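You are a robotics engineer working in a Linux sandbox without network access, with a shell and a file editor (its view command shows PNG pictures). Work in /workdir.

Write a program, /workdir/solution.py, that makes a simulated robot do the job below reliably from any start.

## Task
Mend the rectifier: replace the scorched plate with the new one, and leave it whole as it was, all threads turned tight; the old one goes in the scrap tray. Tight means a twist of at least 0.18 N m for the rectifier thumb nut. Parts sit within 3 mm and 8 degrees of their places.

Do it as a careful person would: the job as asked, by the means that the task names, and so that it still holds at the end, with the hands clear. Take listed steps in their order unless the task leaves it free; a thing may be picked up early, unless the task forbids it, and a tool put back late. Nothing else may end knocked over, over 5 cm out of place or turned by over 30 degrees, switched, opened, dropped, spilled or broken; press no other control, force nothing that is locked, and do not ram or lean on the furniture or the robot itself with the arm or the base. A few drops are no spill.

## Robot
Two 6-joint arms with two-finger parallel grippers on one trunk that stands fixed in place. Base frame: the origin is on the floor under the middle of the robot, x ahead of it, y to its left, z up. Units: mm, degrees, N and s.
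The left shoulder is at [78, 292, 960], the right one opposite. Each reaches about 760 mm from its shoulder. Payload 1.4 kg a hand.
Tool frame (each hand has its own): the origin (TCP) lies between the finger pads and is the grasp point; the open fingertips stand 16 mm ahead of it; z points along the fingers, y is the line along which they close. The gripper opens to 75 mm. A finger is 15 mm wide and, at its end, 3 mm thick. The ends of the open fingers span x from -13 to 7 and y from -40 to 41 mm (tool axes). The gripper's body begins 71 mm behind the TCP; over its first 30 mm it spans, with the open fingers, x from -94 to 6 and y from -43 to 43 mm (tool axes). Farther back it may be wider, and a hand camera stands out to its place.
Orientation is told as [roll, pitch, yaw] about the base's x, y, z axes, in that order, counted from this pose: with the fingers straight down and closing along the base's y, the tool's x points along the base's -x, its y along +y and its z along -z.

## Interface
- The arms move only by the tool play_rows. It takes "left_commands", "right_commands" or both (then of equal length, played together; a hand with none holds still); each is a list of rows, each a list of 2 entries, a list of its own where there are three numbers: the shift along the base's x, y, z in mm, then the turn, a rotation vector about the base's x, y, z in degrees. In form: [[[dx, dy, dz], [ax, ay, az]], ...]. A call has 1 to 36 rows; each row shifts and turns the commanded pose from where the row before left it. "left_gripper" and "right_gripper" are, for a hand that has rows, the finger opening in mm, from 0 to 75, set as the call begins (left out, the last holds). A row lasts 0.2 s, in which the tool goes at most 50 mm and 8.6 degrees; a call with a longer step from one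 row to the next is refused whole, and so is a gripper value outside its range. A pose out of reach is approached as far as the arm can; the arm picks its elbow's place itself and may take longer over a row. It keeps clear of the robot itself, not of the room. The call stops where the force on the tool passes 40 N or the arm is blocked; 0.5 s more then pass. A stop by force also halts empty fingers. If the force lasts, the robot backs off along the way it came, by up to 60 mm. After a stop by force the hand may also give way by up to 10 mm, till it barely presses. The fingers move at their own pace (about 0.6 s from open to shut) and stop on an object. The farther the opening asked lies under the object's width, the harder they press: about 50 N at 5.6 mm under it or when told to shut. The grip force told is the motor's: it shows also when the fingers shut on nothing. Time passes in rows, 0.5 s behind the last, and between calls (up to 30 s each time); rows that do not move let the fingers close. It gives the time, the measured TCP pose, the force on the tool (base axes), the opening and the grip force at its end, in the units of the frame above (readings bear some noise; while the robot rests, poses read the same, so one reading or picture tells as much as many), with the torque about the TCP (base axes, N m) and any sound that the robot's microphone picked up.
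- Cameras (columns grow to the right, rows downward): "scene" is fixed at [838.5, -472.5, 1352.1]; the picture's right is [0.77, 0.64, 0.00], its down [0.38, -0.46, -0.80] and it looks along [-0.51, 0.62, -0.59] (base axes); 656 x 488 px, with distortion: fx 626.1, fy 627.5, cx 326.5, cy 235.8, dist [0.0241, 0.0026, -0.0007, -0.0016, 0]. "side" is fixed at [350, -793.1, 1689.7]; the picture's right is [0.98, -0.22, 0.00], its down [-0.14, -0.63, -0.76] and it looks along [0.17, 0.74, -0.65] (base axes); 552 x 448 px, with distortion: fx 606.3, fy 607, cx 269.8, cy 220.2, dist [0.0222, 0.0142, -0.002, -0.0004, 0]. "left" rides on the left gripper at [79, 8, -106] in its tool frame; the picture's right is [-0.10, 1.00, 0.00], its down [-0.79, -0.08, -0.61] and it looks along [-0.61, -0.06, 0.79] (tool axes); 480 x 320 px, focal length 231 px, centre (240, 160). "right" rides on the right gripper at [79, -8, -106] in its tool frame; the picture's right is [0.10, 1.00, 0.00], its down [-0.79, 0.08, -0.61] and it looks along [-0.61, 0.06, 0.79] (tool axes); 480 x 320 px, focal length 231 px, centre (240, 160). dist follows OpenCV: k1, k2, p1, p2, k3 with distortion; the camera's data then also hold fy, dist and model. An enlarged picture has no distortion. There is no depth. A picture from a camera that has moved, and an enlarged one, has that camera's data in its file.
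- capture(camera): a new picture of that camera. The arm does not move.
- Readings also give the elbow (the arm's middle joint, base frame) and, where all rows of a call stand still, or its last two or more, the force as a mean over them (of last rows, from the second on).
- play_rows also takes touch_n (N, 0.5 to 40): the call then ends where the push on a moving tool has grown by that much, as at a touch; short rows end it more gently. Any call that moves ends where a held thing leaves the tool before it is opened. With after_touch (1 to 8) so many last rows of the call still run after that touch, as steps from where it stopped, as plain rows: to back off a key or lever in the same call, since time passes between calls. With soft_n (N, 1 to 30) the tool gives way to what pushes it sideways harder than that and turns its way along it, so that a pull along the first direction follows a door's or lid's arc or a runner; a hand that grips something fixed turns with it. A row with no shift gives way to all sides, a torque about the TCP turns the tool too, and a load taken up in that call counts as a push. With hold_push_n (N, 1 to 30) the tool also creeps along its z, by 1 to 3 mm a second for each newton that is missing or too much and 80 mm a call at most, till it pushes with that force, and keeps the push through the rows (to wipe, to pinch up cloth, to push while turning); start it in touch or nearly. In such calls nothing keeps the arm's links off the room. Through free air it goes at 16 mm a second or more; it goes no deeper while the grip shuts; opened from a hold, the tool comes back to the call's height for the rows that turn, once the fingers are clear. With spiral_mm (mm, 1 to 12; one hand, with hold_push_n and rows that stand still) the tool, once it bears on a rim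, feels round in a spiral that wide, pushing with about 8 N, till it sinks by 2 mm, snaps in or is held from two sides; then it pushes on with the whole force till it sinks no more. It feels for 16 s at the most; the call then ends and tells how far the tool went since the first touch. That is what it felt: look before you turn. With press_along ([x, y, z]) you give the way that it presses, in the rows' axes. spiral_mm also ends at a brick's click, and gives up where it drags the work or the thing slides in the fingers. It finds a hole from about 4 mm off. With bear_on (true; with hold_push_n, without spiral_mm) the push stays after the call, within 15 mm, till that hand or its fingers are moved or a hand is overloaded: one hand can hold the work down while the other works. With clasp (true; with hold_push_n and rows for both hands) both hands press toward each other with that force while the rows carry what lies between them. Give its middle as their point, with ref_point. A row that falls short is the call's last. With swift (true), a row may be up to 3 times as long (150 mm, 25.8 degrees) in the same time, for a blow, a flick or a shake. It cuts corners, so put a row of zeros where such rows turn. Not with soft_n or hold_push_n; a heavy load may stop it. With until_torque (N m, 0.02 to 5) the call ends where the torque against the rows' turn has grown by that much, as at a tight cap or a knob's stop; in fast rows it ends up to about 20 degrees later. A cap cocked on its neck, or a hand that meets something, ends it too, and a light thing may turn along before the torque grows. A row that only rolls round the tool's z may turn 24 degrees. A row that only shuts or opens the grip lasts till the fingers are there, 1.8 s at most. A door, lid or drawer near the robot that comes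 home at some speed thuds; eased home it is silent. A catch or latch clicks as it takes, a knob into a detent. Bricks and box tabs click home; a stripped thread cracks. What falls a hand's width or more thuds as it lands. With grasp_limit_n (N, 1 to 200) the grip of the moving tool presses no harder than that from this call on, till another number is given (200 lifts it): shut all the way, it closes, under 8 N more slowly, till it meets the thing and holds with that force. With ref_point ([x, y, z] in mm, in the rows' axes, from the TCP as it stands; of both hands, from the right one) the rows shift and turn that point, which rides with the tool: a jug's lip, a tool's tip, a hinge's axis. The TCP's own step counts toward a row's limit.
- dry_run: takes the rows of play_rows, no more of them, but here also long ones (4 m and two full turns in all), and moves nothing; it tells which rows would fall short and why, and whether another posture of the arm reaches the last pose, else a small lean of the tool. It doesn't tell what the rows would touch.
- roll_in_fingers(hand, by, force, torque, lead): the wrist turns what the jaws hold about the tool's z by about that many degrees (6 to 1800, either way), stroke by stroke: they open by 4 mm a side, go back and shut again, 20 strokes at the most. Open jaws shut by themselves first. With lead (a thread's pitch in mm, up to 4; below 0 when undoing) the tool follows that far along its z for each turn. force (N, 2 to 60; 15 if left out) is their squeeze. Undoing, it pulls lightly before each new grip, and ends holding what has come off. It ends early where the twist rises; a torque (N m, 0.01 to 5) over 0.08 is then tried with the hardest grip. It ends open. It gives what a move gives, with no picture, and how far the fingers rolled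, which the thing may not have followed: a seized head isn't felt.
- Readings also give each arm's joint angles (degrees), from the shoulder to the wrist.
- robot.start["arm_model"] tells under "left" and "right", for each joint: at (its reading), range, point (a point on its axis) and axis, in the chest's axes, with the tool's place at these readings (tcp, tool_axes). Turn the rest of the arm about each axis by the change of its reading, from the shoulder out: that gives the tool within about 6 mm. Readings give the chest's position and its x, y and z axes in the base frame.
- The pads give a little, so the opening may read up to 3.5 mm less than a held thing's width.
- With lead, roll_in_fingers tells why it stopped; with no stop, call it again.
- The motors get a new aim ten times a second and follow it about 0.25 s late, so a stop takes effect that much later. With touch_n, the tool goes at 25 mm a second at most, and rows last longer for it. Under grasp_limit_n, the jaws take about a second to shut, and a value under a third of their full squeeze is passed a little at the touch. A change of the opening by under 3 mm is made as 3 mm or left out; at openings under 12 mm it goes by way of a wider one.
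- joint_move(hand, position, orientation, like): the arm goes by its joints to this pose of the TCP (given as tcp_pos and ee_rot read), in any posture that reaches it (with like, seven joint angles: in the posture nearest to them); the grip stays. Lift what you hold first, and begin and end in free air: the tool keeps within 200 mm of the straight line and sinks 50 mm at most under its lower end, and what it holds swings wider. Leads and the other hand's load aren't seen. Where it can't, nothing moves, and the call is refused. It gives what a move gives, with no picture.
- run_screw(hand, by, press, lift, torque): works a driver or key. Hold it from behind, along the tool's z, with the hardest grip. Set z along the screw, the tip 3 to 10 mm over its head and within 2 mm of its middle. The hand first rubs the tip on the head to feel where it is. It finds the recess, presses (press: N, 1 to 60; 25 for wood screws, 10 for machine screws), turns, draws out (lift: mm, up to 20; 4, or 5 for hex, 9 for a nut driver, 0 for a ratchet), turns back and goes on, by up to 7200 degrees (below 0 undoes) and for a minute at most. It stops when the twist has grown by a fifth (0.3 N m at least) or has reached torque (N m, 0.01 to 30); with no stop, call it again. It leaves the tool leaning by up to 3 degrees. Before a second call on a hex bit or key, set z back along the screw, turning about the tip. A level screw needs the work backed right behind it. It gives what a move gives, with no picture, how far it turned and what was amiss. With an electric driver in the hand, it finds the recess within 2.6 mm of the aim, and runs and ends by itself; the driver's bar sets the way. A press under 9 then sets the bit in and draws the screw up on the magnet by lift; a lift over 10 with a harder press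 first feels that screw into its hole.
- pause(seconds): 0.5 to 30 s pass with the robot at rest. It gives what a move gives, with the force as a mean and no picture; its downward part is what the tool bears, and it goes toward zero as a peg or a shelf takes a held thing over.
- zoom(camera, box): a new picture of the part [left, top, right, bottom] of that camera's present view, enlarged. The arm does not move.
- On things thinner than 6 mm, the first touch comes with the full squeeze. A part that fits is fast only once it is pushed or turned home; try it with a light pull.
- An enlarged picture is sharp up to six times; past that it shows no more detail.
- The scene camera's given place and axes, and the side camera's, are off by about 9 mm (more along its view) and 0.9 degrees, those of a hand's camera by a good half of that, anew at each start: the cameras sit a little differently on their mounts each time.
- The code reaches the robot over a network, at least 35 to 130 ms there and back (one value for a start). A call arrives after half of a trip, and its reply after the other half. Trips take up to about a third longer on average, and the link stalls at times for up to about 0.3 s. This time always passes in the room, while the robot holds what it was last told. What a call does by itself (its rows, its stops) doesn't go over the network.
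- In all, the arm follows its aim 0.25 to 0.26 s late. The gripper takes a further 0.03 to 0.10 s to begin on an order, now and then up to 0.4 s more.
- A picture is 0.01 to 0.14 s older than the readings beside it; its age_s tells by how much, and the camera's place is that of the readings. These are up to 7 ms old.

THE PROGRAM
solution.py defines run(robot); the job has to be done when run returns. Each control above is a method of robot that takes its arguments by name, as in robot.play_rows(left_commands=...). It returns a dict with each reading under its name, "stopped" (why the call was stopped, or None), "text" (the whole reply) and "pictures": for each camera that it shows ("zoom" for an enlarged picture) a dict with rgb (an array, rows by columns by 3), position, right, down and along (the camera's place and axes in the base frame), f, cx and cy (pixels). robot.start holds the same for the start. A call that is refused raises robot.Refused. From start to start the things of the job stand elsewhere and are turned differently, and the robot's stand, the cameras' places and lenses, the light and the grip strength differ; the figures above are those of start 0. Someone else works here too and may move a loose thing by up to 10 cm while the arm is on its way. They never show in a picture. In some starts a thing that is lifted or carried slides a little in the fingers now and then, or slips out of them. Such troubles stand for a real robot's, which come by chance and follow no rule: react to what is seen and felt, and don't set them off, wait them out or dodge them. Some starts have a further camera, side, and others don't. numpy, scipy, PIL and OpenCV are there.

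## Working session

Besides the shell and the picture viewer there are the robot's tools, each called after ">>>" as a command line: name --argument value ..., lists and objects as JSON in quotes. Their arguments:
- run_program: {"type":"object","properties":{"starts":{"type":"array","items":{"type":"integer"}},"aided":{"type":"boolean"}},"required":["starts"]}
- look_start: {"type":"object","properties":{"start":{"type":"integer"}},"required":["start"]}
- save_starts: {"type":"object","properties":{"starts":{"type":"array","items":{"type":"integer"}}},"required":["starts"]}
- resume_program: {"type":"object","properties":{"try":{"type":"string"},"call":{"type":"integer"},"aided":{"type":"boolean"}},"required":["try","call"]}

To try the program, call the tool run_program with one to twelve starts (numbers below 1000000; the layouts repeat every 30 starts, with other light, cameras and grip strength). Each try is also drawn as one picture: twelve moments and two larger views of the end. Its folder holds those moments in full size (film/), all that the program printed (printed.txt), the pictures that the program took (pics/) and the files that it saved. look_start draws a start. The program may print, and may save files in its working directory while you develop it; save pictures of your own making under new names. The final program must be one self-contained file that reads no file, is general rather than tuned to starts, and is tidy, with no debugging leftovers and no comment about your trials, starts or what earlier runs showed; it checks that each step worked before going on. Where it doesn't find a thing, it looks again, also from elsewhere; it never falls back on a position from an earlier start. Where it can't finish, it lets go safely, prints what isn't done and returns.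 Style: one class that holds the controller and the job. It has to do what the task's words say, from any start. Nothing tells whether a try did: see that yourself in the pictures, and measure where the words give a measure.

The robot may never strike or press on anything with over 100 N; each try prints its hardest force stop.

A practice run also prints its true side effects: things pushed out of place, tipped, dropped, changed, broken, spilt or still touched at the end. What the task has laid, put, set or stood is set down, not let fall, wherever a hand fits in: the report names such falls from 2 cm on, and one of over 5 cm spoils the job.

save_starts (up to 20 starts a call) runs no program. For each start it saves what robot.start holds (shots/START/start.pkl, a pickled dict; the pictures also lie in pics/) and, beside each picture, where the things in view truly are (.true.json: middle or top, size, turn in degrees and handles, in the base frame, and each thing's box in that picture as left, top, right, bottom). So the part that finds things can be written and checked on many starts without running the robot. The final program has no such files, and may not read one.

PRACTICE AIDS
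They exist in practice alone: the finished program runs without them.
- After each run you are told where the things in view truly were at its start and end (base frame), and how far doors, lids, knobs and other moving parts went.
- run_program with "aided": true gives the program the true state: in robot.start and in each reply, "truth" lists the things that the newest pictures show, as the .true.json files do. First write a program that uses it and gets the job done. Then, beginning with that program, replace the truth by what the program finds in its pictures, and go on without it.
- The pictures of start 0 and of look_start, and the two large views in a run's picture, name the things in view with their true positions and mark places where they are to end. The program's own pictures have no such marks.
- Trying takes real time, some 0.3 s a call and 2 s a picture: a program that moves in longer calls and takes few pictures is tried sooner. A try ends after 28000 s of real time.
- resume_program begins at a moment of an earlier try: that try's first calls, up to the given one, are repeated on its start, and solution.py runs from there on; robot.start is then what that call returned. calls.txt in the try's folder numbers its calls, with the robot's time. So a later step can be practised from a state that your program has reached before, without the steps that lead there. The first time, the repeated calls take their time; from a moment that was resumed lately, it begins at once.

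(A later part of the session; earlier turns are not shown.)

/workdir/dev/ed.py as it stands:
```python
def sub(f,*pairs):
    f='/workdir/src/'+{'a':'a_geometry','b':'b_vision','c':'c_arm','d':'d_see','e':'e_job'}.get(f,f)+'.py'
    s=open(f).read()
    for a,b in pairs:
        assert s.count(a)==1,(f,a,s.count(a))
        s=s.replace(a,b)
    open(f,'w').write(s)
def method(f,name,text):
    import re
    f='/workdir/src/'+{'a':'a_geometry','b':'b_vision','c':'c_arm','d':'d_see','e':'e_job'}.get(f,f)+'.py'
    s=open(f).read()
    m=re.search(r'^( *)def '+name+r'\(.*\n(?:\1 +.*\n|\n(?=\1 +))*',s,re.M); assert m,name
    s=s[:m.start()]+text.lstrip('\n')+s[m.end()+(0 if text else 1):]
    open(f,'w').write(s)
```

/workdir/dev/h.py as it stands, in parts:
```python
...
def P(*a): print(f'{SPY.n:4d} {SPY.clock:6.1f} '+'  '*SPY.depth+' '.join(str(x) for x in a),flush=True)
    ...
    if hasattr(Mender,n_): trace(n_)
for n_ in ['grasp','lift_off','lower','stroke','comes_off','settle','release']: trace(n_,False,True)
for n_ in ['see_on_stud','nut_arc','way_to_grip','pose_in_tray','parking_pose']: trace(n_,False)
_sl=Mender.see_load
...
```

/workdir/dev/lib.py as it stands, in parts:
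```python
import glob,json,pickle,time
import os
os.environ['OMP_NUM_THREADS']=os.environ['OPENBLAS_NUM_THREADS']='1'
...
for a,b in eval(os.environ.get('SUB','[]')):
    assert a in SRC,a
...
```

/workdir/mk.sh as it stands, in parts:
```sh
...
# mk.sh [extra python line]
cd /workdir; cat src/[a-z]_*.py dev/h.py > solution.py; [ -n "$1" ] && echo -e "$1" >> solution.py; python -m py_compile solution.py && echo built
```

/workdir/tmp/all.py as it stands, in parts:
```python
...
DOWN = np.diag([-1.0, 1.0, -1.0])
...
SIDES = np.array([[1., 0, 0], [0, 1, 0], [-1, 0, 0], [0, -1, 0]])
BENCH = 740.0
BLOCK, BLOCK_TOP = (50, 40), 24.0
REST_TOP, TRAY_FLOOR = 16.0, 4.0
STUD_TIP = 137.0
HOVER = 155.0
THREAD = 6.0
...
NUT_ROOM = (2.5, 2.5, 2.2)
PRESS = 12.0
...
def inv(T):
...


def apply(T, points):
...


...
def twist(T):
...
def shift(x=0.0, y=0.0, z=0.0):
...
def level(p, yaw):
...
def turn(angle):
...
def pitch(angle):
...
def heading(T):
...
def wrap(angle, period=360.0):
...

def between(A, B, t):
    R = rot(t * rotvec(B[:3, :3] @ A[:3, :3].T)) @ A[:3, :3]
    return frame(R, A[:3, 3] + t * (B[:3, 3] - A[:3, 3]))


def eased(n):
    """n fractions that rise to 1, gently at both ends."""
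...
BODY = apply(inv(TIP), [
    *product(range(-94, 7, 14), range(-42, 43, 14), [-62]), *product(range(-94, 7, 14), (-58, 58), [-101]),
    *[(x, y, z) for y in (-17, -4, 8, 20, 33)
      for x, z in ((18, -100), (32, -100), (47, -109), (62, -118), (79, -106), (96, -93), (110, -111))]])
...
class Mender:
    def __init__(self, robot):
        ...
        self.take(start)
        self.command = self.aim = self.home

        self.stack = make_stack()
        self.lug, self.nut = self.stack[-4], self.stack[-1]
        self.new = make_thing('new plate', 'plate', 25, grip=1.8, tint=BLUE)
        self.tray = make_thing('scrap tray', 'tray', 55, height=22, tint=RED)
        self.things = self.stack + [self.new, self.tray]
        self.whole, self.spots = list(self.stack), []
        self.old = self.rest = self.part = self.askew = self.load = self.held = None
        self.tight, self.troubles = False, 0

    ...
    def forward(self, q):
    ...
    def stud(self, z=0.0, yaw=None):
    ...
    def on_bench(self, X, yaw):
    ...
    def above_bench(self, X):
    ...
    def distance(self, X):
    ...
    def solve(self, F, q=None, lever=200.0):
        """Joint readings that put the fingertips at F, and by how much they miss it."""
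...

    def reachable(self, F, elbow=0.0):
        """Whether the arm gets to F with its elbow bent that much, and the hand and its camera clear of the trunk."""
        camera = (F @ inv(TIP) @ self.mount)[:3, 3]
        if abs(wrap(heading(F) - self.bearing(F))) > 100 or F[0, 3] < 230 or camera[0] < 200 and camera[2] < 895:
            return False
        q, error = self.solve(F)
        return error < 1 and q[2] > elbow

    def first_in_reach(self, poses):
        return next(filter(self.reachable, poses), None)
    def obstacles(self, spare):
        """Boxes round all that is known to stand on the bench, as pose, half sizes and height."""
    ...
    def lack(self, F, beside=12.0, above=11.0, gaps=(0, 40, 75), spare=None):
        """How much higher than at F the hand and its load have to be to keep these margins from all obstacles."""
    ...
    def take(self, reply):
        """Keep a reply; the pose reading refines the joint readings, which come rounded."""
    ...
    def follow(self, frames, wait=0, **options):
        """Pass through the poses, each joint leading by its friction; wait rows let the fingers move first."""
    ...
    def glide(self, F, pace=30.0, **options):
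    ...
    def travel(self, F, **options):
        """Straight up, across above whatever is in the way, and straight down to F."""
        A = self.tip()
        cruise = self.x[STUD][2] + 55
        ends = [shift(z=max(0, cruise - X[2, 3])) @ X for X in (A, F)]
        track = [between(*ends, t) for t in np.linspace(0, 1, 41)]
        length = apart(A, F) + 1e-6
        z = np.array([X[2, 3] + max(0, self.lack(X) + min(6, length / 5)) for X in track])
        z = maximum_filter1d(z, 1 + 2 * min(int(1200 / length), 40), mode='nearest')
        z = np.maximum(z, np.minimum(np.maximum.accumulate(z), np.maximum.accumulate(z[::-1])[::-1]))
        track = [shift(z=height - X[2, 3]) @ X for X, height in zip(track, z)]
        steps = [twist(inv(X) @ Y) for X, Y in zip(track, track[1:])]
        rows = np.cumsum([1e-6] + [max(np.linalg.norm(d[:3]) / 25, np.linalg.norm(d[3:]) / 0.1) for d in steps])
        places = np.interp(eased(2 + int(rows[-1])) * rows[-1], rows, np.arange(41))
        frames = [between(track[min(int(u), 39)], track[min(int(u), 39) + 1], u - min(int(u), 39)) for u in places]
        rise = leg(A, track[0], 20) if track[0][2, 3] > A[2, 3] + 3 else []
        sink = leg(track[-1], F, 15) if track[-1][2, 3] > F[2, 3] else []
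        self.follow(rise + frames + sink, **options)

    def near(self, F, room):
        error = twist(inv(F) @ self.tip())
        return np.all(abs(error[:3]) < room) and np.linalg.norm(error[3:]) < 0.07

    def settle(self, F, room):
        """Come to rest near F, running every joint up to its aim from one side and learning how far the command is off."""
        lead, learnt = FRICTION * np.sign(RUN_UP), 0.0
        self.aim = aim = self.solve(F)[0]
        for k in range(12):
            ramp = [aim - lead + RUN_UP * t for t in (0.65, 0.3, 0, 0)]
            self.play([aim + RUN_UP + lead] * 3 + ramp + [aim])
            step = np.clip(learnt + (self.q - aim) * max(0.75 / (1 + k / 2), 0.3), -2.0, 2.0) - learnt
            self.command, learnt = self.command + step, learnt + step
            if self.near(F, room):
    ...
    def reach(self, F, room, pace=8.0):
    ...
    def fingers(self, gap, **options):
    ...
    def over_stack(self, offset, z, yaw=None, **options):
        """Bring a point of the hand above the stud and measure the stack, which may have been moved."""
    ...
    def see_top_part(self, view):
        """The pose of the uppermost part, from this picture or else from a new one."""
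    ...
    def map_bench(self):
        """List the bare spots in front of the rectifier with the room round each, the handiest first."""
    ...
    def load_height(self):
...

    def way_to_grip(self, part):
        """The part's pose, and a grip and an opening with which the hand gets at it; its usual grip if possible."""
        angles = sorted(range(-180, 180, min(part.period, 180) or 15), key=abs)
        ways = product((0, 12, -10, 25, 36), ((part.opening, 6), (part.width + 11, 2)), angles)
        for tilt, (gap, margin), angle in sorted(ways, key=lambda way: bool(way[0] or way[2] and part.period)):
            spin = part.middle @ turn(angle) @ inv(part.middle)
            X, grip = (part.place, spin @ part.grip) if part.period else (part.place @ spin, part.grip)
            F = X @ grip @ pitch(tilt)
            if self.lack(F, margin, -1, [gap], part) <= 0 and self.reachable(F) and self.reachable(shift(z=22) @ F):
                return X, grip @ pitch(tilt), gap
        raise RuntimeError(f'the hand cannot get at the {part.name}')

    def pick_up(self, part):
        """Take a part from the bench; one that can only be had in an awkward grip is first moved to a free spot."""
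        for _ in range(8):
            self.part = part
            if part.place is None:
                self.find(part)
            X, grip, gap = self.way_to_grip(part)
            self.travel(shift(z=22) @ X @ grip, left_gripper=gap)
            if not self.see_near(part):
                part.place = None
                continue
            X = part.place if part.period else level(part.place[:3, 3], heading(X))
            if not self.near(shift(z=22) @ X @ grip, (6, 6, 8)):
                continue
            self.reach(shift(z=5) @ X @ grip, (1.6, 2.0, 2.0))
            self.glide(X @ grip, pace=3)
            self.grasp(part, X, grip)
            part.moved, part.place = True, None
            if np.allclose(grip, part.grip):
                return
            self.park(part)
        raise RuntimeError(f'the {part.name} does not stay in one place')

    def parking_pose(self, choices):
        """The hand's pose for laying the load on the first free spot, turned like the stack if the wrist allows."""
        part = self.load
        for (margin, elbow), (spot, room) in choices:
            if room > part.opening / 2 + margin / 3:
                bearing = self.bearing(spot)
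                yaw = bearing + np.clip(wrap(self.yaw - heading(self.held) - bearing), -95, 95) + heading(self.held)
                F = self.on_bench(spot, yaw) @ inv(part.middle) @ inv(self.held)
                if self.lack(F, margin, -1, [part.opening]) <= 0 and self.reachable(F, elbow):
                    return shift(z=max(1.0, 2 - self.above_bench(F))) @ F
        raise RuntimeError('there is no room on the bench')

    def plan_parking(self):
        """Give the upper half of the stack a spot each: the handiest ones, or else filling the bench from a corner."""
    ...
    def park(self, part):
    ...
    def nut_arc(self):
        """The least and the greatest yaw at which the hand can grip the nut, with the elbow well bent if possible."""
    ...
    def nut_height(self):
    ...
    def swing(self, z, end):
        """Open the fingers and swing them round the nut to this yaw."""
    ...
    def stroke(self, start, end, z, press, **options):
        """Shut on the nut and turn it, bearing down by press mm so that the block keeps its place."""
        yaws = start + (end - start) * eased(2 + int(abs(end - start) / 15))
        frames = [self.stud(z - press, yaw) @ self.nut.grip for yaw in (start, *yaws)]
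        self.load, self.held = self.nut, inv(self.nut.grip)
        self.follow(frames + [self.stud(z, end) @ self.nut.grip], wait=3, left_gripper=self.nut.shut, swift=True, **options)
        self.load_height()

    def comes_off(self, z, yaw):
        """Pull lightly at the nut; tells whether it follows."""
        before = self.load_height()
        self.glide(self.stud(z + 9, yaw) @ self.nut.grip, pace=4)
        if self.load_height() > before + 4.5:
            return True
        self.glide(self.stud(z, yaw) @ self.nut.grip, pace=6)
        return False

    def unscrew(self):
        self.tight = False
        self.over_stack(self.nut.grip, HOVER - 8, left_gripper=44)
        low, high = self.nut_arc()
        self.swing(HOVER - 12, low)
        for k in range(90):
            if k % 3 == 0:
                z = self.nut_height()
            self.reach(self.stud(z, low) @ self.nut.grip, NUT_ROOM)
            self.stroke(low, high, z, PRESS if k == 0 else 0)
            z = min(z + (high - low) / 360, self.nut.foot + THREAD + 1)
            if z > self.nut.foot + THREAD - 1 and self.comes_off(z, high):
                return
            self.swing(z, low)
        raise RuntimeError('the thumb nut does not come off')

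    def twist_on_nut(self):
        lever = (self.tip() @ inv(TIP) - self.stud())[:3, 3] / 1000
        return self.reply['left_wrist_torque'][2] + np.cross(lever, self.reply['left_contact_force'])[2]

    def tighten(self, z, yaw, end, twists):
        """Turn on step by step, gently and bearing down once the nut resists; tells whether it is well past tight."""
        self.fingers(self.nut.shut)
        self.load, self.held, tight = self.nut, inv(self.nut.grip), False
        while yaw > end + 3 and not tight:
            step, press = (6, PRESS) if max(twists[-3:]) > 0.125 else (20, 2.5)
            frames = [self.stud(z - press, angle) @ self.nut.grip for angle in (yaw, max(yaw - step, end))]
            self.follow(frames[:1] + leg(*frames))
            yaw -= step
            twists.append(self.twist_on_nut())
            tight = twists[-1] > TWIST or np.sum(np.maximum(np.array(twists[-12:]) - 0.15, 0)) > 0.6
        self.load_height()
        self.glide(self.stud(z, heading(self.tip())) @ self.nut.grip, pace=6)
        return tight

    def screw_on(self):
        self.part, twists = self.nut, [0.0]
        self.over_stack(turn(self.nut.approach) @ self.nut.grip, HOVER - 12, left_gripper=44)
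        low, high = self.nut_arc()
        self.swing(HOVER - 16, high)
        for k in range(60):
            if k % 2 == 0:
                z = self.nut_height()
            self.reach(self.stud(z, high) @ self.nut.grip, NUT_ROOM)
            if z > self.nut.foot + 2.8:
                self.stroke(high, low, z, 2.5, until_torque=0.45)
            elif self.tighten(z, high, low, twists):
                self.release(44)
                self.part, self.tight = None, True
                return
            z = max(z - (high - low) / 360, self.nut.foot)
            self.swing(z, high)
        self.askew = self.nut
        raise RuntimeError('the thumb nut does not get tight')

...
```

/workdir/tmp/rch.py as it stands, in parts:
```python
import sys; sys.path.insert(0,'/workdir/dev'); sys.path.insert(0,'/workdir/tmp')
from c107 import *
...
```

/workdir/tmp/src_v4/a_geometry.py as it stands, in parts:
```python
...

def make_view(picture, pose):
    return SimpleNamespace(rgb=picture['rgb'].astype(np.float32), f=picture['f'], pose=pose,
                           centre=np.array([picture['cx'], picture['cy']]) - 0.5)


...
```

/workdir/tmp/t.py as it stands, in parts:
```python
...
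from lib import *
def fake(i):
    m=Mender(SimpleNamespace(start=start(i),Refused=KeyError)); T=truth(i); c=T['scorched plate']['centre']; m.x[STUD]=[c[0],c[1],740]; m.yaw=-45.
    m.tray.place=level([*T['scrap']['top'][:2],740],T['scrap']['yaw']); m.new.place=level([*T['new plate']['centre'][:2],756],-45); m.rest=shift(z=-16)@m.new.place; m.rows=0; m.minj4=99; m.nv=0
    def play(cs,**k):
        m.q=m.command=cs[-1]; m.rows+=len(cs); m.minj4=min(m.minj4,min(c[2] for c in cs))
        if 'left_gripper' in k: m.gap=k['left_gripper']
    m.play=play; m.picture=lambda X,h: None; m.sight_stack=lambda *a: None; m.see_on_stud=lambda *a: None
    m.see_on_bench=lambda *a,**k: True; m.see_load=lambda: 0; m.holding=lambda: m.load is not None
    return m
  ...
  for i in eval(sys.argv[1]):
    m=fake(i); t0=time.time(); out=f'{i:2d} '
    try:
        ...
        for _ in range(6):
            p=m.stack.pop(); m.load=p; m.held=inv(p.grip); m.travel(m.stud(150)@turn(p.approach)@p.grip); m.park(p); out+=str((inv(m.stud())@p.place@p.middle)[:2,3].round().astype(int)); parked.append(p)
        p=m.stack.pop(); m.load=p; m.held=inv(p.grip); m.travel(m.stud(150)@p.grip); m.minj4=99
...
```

```bash
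cd /workdir && python - <<'E'
import sys; sys.path.insert(0,'/workdir/dev')
from ed import *
sub('a',("BENCH = 740.0\n","BENCH = 740.0\nSTAND_FRONT, STAND_TOP = 185.0, 885.0\n"))
method('c','reachable','''
    def reachable(self, F, elbow=0.0):
        """Whether the arm gets to F with its elbow bent that much, and the hand stays clear of the robot's stand."""
        x, _, z = apply(F, BODY).T
        if abs(wrap(heading(F) - self.bearing(F))) > 100 or np.any((x < STAND_FRONT) & (z < STAND_TOP)):
            return False
        q, error = self.solve(F)
        return error < 1 and q[2] > elbow
''')
sub('c',("        self.follow(rise + frames + sink, **options)\n",'''        self.follow(rise + frames + sink, **options)
        if abs(self.q - self.aim).max() > 2.5:
            self.restate_aim()

    def restate_aim(self):
        """Give the aim as an absolute pose, since rows that fall short or drift leave the command off it."""
        T, like = self.forward(self.aim)[0], np.insert(self.aim, 2, 0.0)
        angles = Rotation.from_matrix(T[:3, :3] @ DOWN).as_euler('xyz', degrees=True)
        with suppress(self.robot.Refused):
            self.take(self.robot.joint_move(hand='left', position=list(T[:3, 3]), orientation=list(angles), like=list(like)))
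            self.command = self.aim
            if self.reply['stopped']:
                self.command = self.aim = self.q
                raise RuntimeError(self.reply['stopped'])
'''),("self.whole, self.spots = list(self.stack), []","self.whole, self.spots, self.tried = list(self.stack), [], []"))
method('e','way_to_grip','''
    def way_to_grip(self, part):
        """The part's pose, and a grip and an opening with which the hand gets at it; its usual grip if possible."""
        angles = sorted(range(-180, 180, min(part.period, 180) or 15), key=abs)
        ways = product((0, 12, -10, -18, -25, 25, 36), ((part.opening, 6), (part.width + 11, 2)), angles)
        for tilt, (gap, margin), angle in sorted(ways, key=lambda way: bool(way[0] or way[2] and part.period)):
            spin = part.middle @ turn(angle) @ inv(part.middle)
            X, grip = (part.place, spin @ part.grip) if part.period else (part.place @ spin, part.grip)
            F = X @ grip @ pitch(tilt)
            if sum(alike(F, failed) for failed in self.tried) > 2 or self.lack(F, margin, -1, [gap], part) > 0:
                continue
            if self.reachable(F) and self.reachable(shift(z=22) @ F):
                self.tried.append(F)
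                return X, grip @ pitch(tilt), gap
        self.tried, part.place = [], None
        raise RuntimeError(f'the hand cannot get at the {part.name}')
''')
sub('e',("            part.moved, part.place = True, None\n","            part.moved, part.place, self.tried = True, None, []\n"))
sub('a',("def between(A, B, t):",'''def alike(A, B):
    d = twist(inv(A) @ B)
    return np.linalg.norm(d[:3]) < 15 and np.linalg.norm(d[3:]) < np.radians(20)


def between(A, B, t):'''))
method('e','parking_pose','''
    def parking_pose(self, choices):
        """The hand's pose for laying the load on the first free spot, turned like the stack if wrist and stand allow."""
        part = self.load
        for (margin, elbow), (spot, room) in choices:
            if room > part.opening / 2 + margin / 3:
                bearing, aside = self.bearing(spot), np.interp(spot[0, 3] - STAND_FRONT, (75, 115, 160), (-90, -50, 0))
                yaw = bearing + np.clip(wrap(min(self.yaw - heading(self.held), aside) - bearing), -95, 95)
                F = self.on_bench(spot, yaw + heading(self.held)) @ inv(part.middle) @ inv(self.held)
                if self.lack(F, margin, -1, [part.opening]) <= 0 and self.reachable(F, elbow) and self.reachable(shift(-10) @ F):
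                    return shift(z=max(1.0, 2 - self.above_bench(F))) @ F
        raise RuntimeError('there is no room on the bench')
''')
method('e','comes_off','''
    def comes_off(self, z, yaw):
        """Pull lightly at the nut, and farther if it gives; tells whether it follows."""
        before = self.load_height()
        for pull, rise in ((9, 1.7), (14, 4)):
            self.glide(self.stud(max(z, before) + pull, yaw) @ self.nut.grip, pace=4)
            if self.load_height() < before + rise:
                self.glide(self.stud(z, yaw) @ self.nut.grip, pace=6)
                return False
        return True
''')
method('e','unscrew','''
    def unscrew(self):
        """Undo the nut and keep hold of it. One that lies at the thread's mouth would jam, so it is turned in first."""
        self.tight, mouth = False, self.nut.foot + THREAD
        z = self.above_bench(self.see_top_part(self.over_stack(self.nut.grip, HOVER - 8, left_gripper=44)))
        low, high = self.nut_arc()
        self.swing(HOVER - 12, high if z > mouth - 1.5 else low)
        if z > mouth - 1.5:
            self.stroke(high, low, z, 2.5, until_torque=0.45)
            self.swing(z, low)
        for k in range(90):
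            if k % 3 == 0:
                z = self.nut_height()
            self.stroke(low, high, z, PRESS if k == 0 and z < self.nut.foot + 3 else 0)
            z = min(z + (high - low) / 360, mouth + 1)
            if z > mouth - 2 and self.comes_off(z, high):
                return
            self.swing(z, low)
        raise RuntimeError('the thumb nut does not come off')
''')
sub('e',('''        yaws = start + (end - start) * eased(2 + int(abs(end - start) / 15))
''','''        self.reach(self.stud(z, start) @ self.nut.grip, NUT_ROOM)
        yaws = start + (end - start) * eased(2 + int(abs(end - start) / 15))
'''),('''            self.reach(self.stud(z, high) @ self.nut.grip, NUT_ROOM)
            if z > self''','''            if z > self'''),
('''        self.fingers(self.nut.shut)
        self.load, self.held, tight''','''        self.reach(self.stud(z, yaw) @ self.nut.grip, NUT_ROOM)
        self.fingers(self.nut.shut)
        self.load, self.held, tight'''),
("(6, PRESS) if max(twists[-3:]) > 0.125 else (20, 2.5)","(6, PRESS) if twists[-1] > 0.095 or max(twists[-3:]) > 0.125 else (16, 5)"))
s=open('dev/h.py').read()
s=s.replace("'stroke','comes_off','settle','release']","'stroke','comes_off','settle','release','restate_aim']").replace("for n_ in ['see_on_stud','nut_arc','way_to_grip','pose_in_tray','parking_pose']","for n_ in ['see_on_stud','nut_arc','way_to_grip','pose_in_tray']")
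open('dev/h.py','w').write(s)
E
python - <<'E'
import sys; sys.path.insert(0,'/workdir/dev')
from lib import *
for yaw in (0,-20,-30,-40,-45,-50,-60,-70,-80,-90,-100): P=apply(level([0,0,745],yaw),BODY); print(yaw,-P[P[:,2]<885,0].min().round(),end='; ')
E
```

```text
0 141.0; -20 138.0; -30 131.0; -40 119.0; -45 112.0; -50 104.0; -60 85.0; -70 68.0; -80 64.0; -90 58.0; -100 64.0; 
```

```bash
cd /workdir && python - <<'E'
import sys; sys.path.insert(0,'/workdir/dev')
from ed import *
sub('a',("def make_view(",'''def clear_of_stand(F):
    """Whether the hand, with its fingertips at F, keeps off the plate that carries the arms."""
    x, _, z = apply(F, BODY).T
    return np.all((x > STAND_FRONT) | (z > STAND_TOP))


def make_view(''')) if False else None
s=open('src/a_geometry.py').read()
s=s.rstrip('\n')+'''


def clear_of_stand(F):
    """Whether the hand, with its fingertips at F, keeps off the robot's own stand."""
    x, _, z = apply(F, BODY).T
    return np.all((x > STAND_FRONT) | (z > STAND_TOP))
'''
open('src/a_geometry.py','w').write(s)
method('c','reachable','''
    def reachable(self, F, elbow=0.0):
        """Whether the fingertips can get to F, with the elbow bent by that much at least."""
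        if abs(wrap(heading(F) - self.bearing(F))) > 100 or not clear_of_stand(F):
            return False
        q, error = self.solve(F)
        return error < 1 and q[2] > elbow
''')
method('e','parking_pose','''
    def parking_pose(self, choices):
        """The hand's pose for laying the load on the first free spot, turned like the stack if wrist and stand allow."""
        part, lie = self.load, heading(self.held)
        for (margin, elbow), (spot, room) in choices:
            if room < part.opening / 2 + margin / 3:
                continue
            yaw = self.bearing(spot) + np.clip(wrap(self.yaw - lie - self.bearing(spot)), -95, 95) + lie
            poses = (self.on_bench(spot, yaw - aside) @ inv(self.held @ part.middle) for aside in (0, 12, 24, 36))
            F = next((F for F in poses if clear_of_stand(shift(-10) @ F)), None)
            if F is not None and self.lack(F, margin, -1, [part.opening]) <= 0 and self.reachable(F, elbow):
                return shift(z=max(1.0, 2 - self.above_bench(F))) @ F
        raise RuntimeError('there is no room on the bench')
''')
E
head -5 src/b_vision.py; sed -i 's/def fake(i):/def fake(i,dx=0):/; s/c=T\[.scorched plate.\]\[.centre.\]; /c=T["scorched plate"]["centre"]; /; s/m.rest=shift(z=-16)@m.new.place;/m.x[STUD][0]+=dx; m.tray.place[0,3]+=dx; m.new.place[0,3]+=dx; m.rest=shift(z=-16)@m.new.place;/; s/m=fake(i); t0/m=fake(i,float(sys.argv[2]) if len(sys.argv)>2 else 0); t0/' tmp/t.py; sed -i "s/(inv(m.stud())@p.place@p.middle)\[:2,3\].round().astype(int)); parked/(inv(m.stud())@p.place@p.middle)[:2,3].round().astype(int)); parked/" tmp/t.py; (python tmp/t.py 'range(0,30,2)' > tmp/t0.txt 2>&1 &  python tmp/t.py 'range(1,30,2)' > tmp/t1.txt 2>&1; wait); sort -n tmp/t0.txt tmp/t1.txt | cut -c1-200
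```

```text
def circle(radius, z, eye=None):
    """Edge points as rows of place, outward normal and weight; with an eye, only those facing it."""
    angles = np.linspace(0, 2 * np.pi, int(5 * radius) + 12, endpoint=False)
    n = np.c_[np.cos(angles), np.sin(angles), 0 * angles]
    rows = np.c_[radius * n + [0, 0, z], n, np.ones(len(n))]
 0 v3 n741 [ -24 -120] | [ -32 -104][ -72 -104][-112  -80][   8 -104][-168  -96][ 40 -88] tray tilt 14 z 11 j4 29 | 0 0 0 0 0 0 0 arc 100 5s
 1 v3 n686 [ -16 -120] | [ -16 -104][ -56 -104][-96 -88][  24 -104][-152  -96][ -96 -144] tray tilt 8 z 7 j4 46 | 0 0 0 0 0 0 0 arc 130 4s
 2 v3 n974 [   0 -120] | [   0 -104][ -40 -104][  40 -104][ -80 -104][-136  -96][ 72 -88] tray tilt 20 z 13 j4 48 | 0 0 0 0 0 0 0 arc 130 5s
 3 v3 n857 [   0 -120] | [   0 -104][ -40 -104][  40 -104][ -80 -104][-136  -96][  72 -112] tray tilt 0 z 4 j4 57 | 0 0 0 0 0 0 0 arc 130 3s
 4 v3 n707 [ -16 -120] | [ -16 -104][ -56 -104][-96 -88][  24 -104][-152  -96][ -96 -144] tray tilt 8 z 7 j4 35 | 0 0 0 0 0 0 0 arc 130 4s
 5 v3 n815 [   0 -120] | [   0 -104][ -40 -104][  40 -104][ -80 -104][-136  -96][  72 -112] tray tilt 8 z 7 j4 36 | 0 0 0 0 0 0 0 arc 130 4s
 6 v3 n971 [   0 -120] | [   0 -104][ -40 -104][  40 -104][ -80 -104][-136  -96][ 72 -88] tray tilt 14 z 11 j4 39 | 0 0 0 0 0 0 0 arc 130 5s
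 7 v3 n963 [   0 -120] | [   0 -104][ -40 -104][  40 -104][ -80 -104][-136  -96][ 72 -88] tray tilt 14 z 11 j4 49 | 0 0 0 0 0 0 0 arc 130 5s
 8 v3 n950 [ -24 -120] | [ -32 -104][ -72 -104][-112  -80][   8 -104][-168  -96][ 40 -88] tray tilt 26 z 15 j4 30 | 0 0 0 0 0 0 0 arc 100 7s
 9 v3 n707 [-88 -88] | [ -72 -104][-112  -80][-152  -80][-192  -88][-240  -48][-112 -136] tray tilt 0 z 4 j4 69 | 0 0 -12 0 0 0 0 arc 130 3s
10 v3 n879 [ -16 -120] | [ -16 -104][ -56 -104][-96 -88][  24 -104][-152  -96][ 56 -88] tray tilt 14 z 11 j4 31 | 0 0 -12 0 0 0 0 arc 130 5s
11 v3 n793 [ -16 -120] | [ -16 -104][ -56 -104][-96 -88][  24 -104][-152  -96][ -96 -144] tray tilt 20 z 13 j4 35 | 0 0 0 0 0 0 0 arc 130 6s
12 v3 n724 [-88 -88] | [ -64 -104][-112  -80][ -24 -104][-152  -96][  32 -112][-104 -136] tray tilt 20 z 13 j4 39 | 0 0 0 0 0 0 0 arc 80 6s
13 v3 n873 [   0 -120] | [   0 -104][ 56 -96][ -40 -104][ -80 -104][-136  -96][ 88 -56] tray tilt 0 z 4 j4 32 | 0 0 0 0 0 0 0 arc 130 3s
14 v3 n675 [   0 -120] | [   0 -104][ -40 -104][  40 -104][ -80 -104][-144  -96][ 72 -96] tray tilt 8 z 7 j4 42 | 0 0 -24 0 0 0 0 arc 130 4s
15 v3 n978 [   0 -120] | [   0 -104][ -40 -104][-96 -88][  40 -104][-152  -96][ -80 -144] tray tilt 20 z 13 j4 33 | 0 0 0 0 0 0 0 arc 130 6s
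16 v3 n676 [   0 -120] | [-128  -80][ -96 -112][ -64 -144][ -24 -104][  24 -112][ 72 -88] tray tilt 8 z 7 j4 44 | 0! 0 0 0 -36 -36 -36 arc 130 4s
17 v3 n749 [   0 -120] | [-128  -80][ -96 -112][ -64 -144][ -24 -104][  24 -136][  72 -136] tray tilt 0 z 4 j4 43 | 0! 0 0 0 -36 -36 -36 arc 130 4s
18 v3 n897 [   0 -120] | [   0 -104][ -40 -104][  40 -104][ -80 -104][-136  -96][  72 -112] tray tilt 0 z 4 j4 37 | 0 0 0 0 0 0 0 arc 130 3s
19 v3 n813 [ -16 -120] | [ -16 -104][ -56 -104][-96 -88][  24 -104][-160  -96][ 56 -88] tray tilt 14 z 11 j4 29 | 0 0 -36 0 0 0 0 arc 130 5s
20 v3 n853 [   0 -120] | [   0 -104][ 56 -96][ -40 -104][ -80 -104][-136  -96][  96 -112] tray tilt 0 z 4 j4 36 | 0 0 0 0 0 0 0 arc 130 3s
21 v3 n700 [-80 -96] | [ -64 -104][-104  -96][ -24 -104][-144  -96][  32 -112][ -88 -152] tray tilt 20 z 13 j4 34 | 0 0 0 0 0 0 0 arc 85 5s
22 v3 n769 [   0 -120] | [   0 -104][ -40 -104][-96 -88][  40 -128][-152  -96][ -80 -144] tray tilt 8 z 7 j4 39 | 0 0 0 0 0 0 0 arc 130 4s
23 v3 n944 [   0 -120] | [   0 -104][ 56 -96][ -40 -104][ -80 -104][-136  -96][ 96 -80] tray tilt 0 z 4 j4 24 | 0 0 0 0 0 0 0 arc 130 4s
24 v3 n776 [   0 -120] | [   0 -104][ -40 -104][  40 -104][ -80 -104][-144  -96][ 72 -88] tray tilt 0 z 4 j4 34 | 0 0 -24 0 0 0 0 arc 130 3s
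25 v3 n751 [   0 -120] | [   0 -104][ -40 -104][  40 -104][ -80 -104][-144  -96][ 72 -88] tray tilt 0 z 4 j4 36 | 0 0 -24 0 0 0 0 arc 130 3s
26 v3 n737 [   0 -120] | [   0 -104][ -40 -104][  40 -104][ -80 -104][-136  -96][   0 -160] tray tilt 0 z 4 j4 32 | 0 0 0 0 0 0 0 arc 130 3s
27 v3 n727 [   0 -120] | [-128  -80][ -96 -112][ -64 -144][ -24 -104][  24 -112][ 72 -88] tray tilt 0 z 4 j4 26 | 0! 0 0 0 -36 -36 -36 arc 130 4s
28 v3 n810 [   0 -120] | [   0 -104][ -40 -104][  40 -104][ -80 -104][-136  -96][  72 -104] tray tilt 8 z 7 j4 38 | 0 0 0 0 0 0 0 arc 130 4s
29 v3 n746 [   0 -120] | [   0 -104][ 56 -96][ -40 -104][ -80 -104][-136  -96][ 88 -56] tray tilt 0 z 4 j4 27 | 0 0 0 0 0 0 0 arc 130 3s
```

```bash
cd /workdir && python - <<'E'
import sys; sys.path.insert(0,'/workdir/dev')
from ed import *
sub('a',("185.0, 885.0","170.0, 885.0"))
sub('e',("clear_of_stand(shift(-10) @ F)","clear_of_stand(shift(-20) @ F)"))
E
(for dx in -12 0; do python tmp/t.py '[16,17,27,9,19,14]' $dx; done > tmp/t0.txt 2>&1 &  for dx in -20 20; do python tmp/t.py '[16,17,27,12,21,8]' $dx; done > tmp/t1.txt 2>&1; wait); cat tmp/t0.txt tmp/t1.txt | cut -c1-200; cat > tmp/mv.py <<'E'
"""parts moved by up to 100 mm: can they be had and re-parked?"""
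import sys; sys.path.insert(0,'/workdir/dev'); sys.path.insert(0,'/workdir/tmp')
import t; from t import *
rng=np.random.default_rng(int(sys.argv[2])); tot=bad=odd=0
for i in eval(sys.argv[1]):
    m=t.m=fake(i); m.travel(m.stud(155)); m.map_bench(); m.plan_parking(); parked=[]
    for _ in range(6):
        p=m.stack.pop(); m.load=p; m.held=inv(p.grip); m.travel(m.stud(150)@turn(p.approach)@p.grip); m.park(p); parked.append(p)
    m.stack.pop()
    for p in [m.new]+parked[::-1]:
        home=p.place
        for k in range(4):
            a=rng.uniform(0,6.28); X=m.on_bench(shift(*(rng.uniform(60,100)*np.array([np.cos(a),np.sin(a)])))@home,heading(home)); s=(inv(m.stud())@X)[:2,3]
            if s[1]<-175 or s[1]>60: continue
            if any(np.all(abs((inv(Y)@X@p.middle)[:2,3])<np.add(h,p.half+8)) for Y,h,_ in m.obstacles(p)+[(m.tray.place,(55,55),0)]): continue
            p.place=X; m.tried=[]; m.load=None; tot+=1
            try:
                Y,g,gap=m.way_to_grip(p); m.travel(shift(z=22)@Y@g)
                if not np.allclose(g,p.grip):
                    odd+=1; m.load=p; m.held=inv(g); p.place=None; m.park(p); m.tried=[]; Y,g,gap=m.way_to_grip(p)
                    if not np.allclose(g,p.grip): print(i,p.name,s.round(),'still odd')
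            except RuntimeError as e: bad+=1; print(i,p.name,s.round(),X[:2,3].round(),round(m.distance(X)),e,flush=True)
        p.place=None; m.stack.append(p)
print(tot,odd,bad)
E
(python tmp/mv.py 'range(0,30,2)' 1 > tmp/t0.txt 2>&1 &  python tmp/mv.py 'range(1,30,2)' 2 > tmp/t1.txt 2>&1; wait); cat tmp/t0.txt tmp/t1.txt | cut -c1-200
```

```text
16 v3 n676 [   0 -120] | [-112  -72][-80 -96][ -56 -136][  -8 -104][  40 -136][ 80 -56] tray tilt 0 z 4 j4 27 | 0 0 0 0 -24 -24 -24 arc 130 4s
17 v3 n749 [   0 -120] | [-112  -72][-80 -96][ -56 -136][  -8 -104][  40 -128][  88 -144] tray tilt 0 z 4 j4 50 | 0 0 0 0 -24 -24 -24 arc 130 4s
27 v3 n727 [   0 -120] | [-112  -72][-80 -96][ -56 -136][  -8 -104][  40 -112][ 88 -56] tray tilt 0 z 4 j4 37 | 0 0 0 0 -24 -24 -24 arc 130 4s
 9 v3 n707 [-88 -88] | [ -72 -104][-112  -80][-152  -80][-200  -88][-248  -48][-112 -136] tray tilt 0 z 4 j4 74 | 0 0 -12 -12 0 0 0 arc 130 3s
19 v3 n813 [  -8 -120] | [  -8 -104][ -48 -104][-96 -88][  32 -104][  80 -112][-136  -80] tray tilt 14 z 11 j4 30 | 0 -24 0 0 -12 0 0 arc 130 5s
14 v3 n675 [   0 -120] | [   0 -104][ -40 -104][  40 -104][-88 -96][-144  -96][ 72 -96] tray tilt 0 z 4 j4 29 | 0 0 -24 -12 0 0 0 arc 130 3s
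16 v3 n676 [   0 -120] | [-136  -80][-104 -112][ -72 -144][ -32 -104][  16 -112][ 64 -88] tray tilt 8 z 7 j4 44 | 0 0 0 0 -36 -36 -36 arc 130 4s
17 v3 n749 [   0 -120] | [-136  -80][-104 -112][ -72 -144][ -32 -104][  16 -112][  64 -136] tray tilt 0 z 4 j4 43 | 0 0 0 0 -36 -36 -36 arc 130 4s
27 v3 n727 [   0 -120] | [-136  -80][-104 -112][ -72 -144][ -32 -104][  16 -128][ 64 -88] tray tilt 0 z 4 j4 26 | 0 0 0 0 -36 -36 -36 arc 130 3s
 9 v3 n707 [-88 -88] | [ -72 -104][-112  -80][-152  -80][-192  -88][-240  -56][-112 -136] tray tilt 0 z 4 j4 69 | 0 0 -12 0 0 0 0 arc 130 2s
19 v3 n813 [ -16 -120] | [ -16 -104][ -56 -104][-96 -88][  24 -104][-160  -96][ 56 -88] tray tilt 14 z 11 j4 29 | 0 0 -24 0 0 0 0 arc 130 4s
14 v3 n675 [   0 -120] | [   0 -104][ -40 -104][  40 -104][ -80 -104][-144  -96][ 72 -96] tray tilt 8 z 7 j4 42 | 0 0 -24 0 0 0 0 arc 130 3s
16 v3 n676 [   0 -120] | [-112  -72][ -80 -104][ -48 -136][   0 -104][  48 -104][  96 -120] tray tilt 0 z 4 j4 34 | 0! 0 0 0 -36 -36 -36 arc 130 3s
17 v3 n749 [   0 -120] | [-112  -72][ -80 -104][ -48 -136][   0 -104][  48 -144][  96 -144] tray tilt 0 z 4 j4 54 | 0! 0 0 0 -36 -36 -36 arc 130 5s
27 v3 n727 [   0 -120] | [-112  -72][ -80 -104][ -48 -136][   0 -104][  48 -104][  96 -152] tray tilt 0 z 4 j4 43 | 0! 0 0 0 -36 -36 -36 arc 130 4s
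12 v3 n724 [-88 -88] | [ -48 -104][-96 -96][  -8 -104][-136  -96][-192  -96][ 32 -88] tray tilt 14 z 11 j4 30 | 0 0 -12 0 0 0 0 arc 110 5s
21 v3 n700 [-80 -96] | [ -48 -104][-96 -96][  -8 -104][-136  -96][-192  -96][ 32 -88] tray tilt 14 z 11 j4 41 | 0 0 -12 0 0 0 0 arc 110 5s
 8 v3 n950 [  -8 -120] | [ -16 -104][ -56 -104][-96 -88][  24 -104][-152  -96][ 56 -88] tray tilt 26 z 15 j4 42 | 0 0 0 0 0 0 0 arc 130 6s
16 v3 n676 [   0 -120] | [   0 -104][ -40 -104][-88 -88][  40 -104][-152  -88][ 72 -88] tray tilt 8 z 7 j4 29 | 0 0 -36 0 -12 0 0 arc 130 4s
17 v3 n749 [   0 -120] | [   0 -104][ -40 -104][-88 -88][  40 -128][-152  -88][ -88 -144] tray tilt 0 z 4 j4 26 | 0 -24 -36 0 -12 0 0 arc 130 3s
27 v3 n727 [   0 -120] | [   0 -104][ -40 -104][-88 -88][  40 -104][-152  -88][ 72 -88] tray tilt 8 z 7 j4 32 | 0 0 -36 0 -12 0 0 arc 130 4s
12 v3 n724 [-88 -88] | [-96 -88][ -56 -104][-136  -80][ -16 -104][-192  -88][ -96 -144] tray tilt 26 z 15 j4 25 | 0 0 0 0 0 0 0 !! the thumb nut is out of reach 6s
21 v3 n700 [-80 -96] | [ -72 -104][-112  -88][ -32 -104][-152  -96][  24 -112][-112 -144] tray tilt 20 z 13 j4 25 | 0 0 0 0 0 0 0 !! the thumb nut is out of reach 5s
 8 v3 n950 [-80 -96] | [ -48 -104][-96 -96][  -8 -104][-136  -96][  48 -104][ -72 -152] tray tilt 30 z 26 j4 27 | 0 0 0 0 0 0 0 arc 80 7s
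0 red lug [ -33. -141.] [425.  62.] 436 the hand cannot get at the red lug
4 new plate [-217.   55.] [399. 295.] 339 there is no room on the bench
10 red lug [ 90. -48.] [507. -30.] 556 the hand cannot get at the red lug
14 new plate [-221.  -19.] [272. 245.] 219 there is no room on the bench
14 plate [-217. -108.] [212. 180.] 194 the hand cannot get at the plate
14 plate [-148. -157.] still odd
16 new plate [-219.   24.] [269. 239.] 217 there is no room on the bench
16 pressure ring [-199. -105.] [192. 134.] 212 the hand cannot get at the pressure ring
16 thumb nut [-194.  -98.] [201. 136.] 216 the hand cannot get at the thumb nut
18 plate [-214. -150.] [220. 183.] 198 the hand cannot get at the plate
24 new plate [-231.    3.] [281. 269.] 223 there is no room on the bench
24 new plate [-239.  -39.] still odd
24 red lug [-163.  -58.] [286. 177.] 257 the hand cannot get at the red lug
24 insulator [ 86. -21.] [488.  28.] 507 the hand cannot get at the insulator
180 32 12
1 red lug [ -48. -140.] [380.  38.] 413 the hand cannot get at the red lug
7 spacer [ 78. -20.] [553. 104.] 531 the hand cannot get at the spacer
11 new plate [-238.   38.] [372. 298.] 312 there is no room on the bench
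17 new plate [-235.  -31.] [219. 211.] 182 the hand cannot get at the new plate
19 plate [-225. -133.] [189.  97.] 240 the hand cannot get at the plate
21 thumb nut [ 23. -61.] [486. -28.] 538 the hand cannot get at the thumb nut
25 red lug [-139.  -57.] [303. 161.] 280 the hand cannot get at the red lug
27 insulator [-169. -141.] [188.  87.] 248 the hand cannot get at the insulator
27 pressure ring [-150. -172.] [179.  52.] 275 the hand cannot get at the pressure ring
27 pressure ring [-180. -132.] [187. 101.] 236 the hand cannot get at the pressure ring
27 thumb nut [-193. -111.] [192. 125.] 219 the hand cannot get at the thumb nut
29 plate [-215. -143.] [224. 260.] 168 the hand cannot get at the plate
29 red lug [ -22. -137.] [364. 128.] 349 the hand cannot get at the red lug
159 28 13
```

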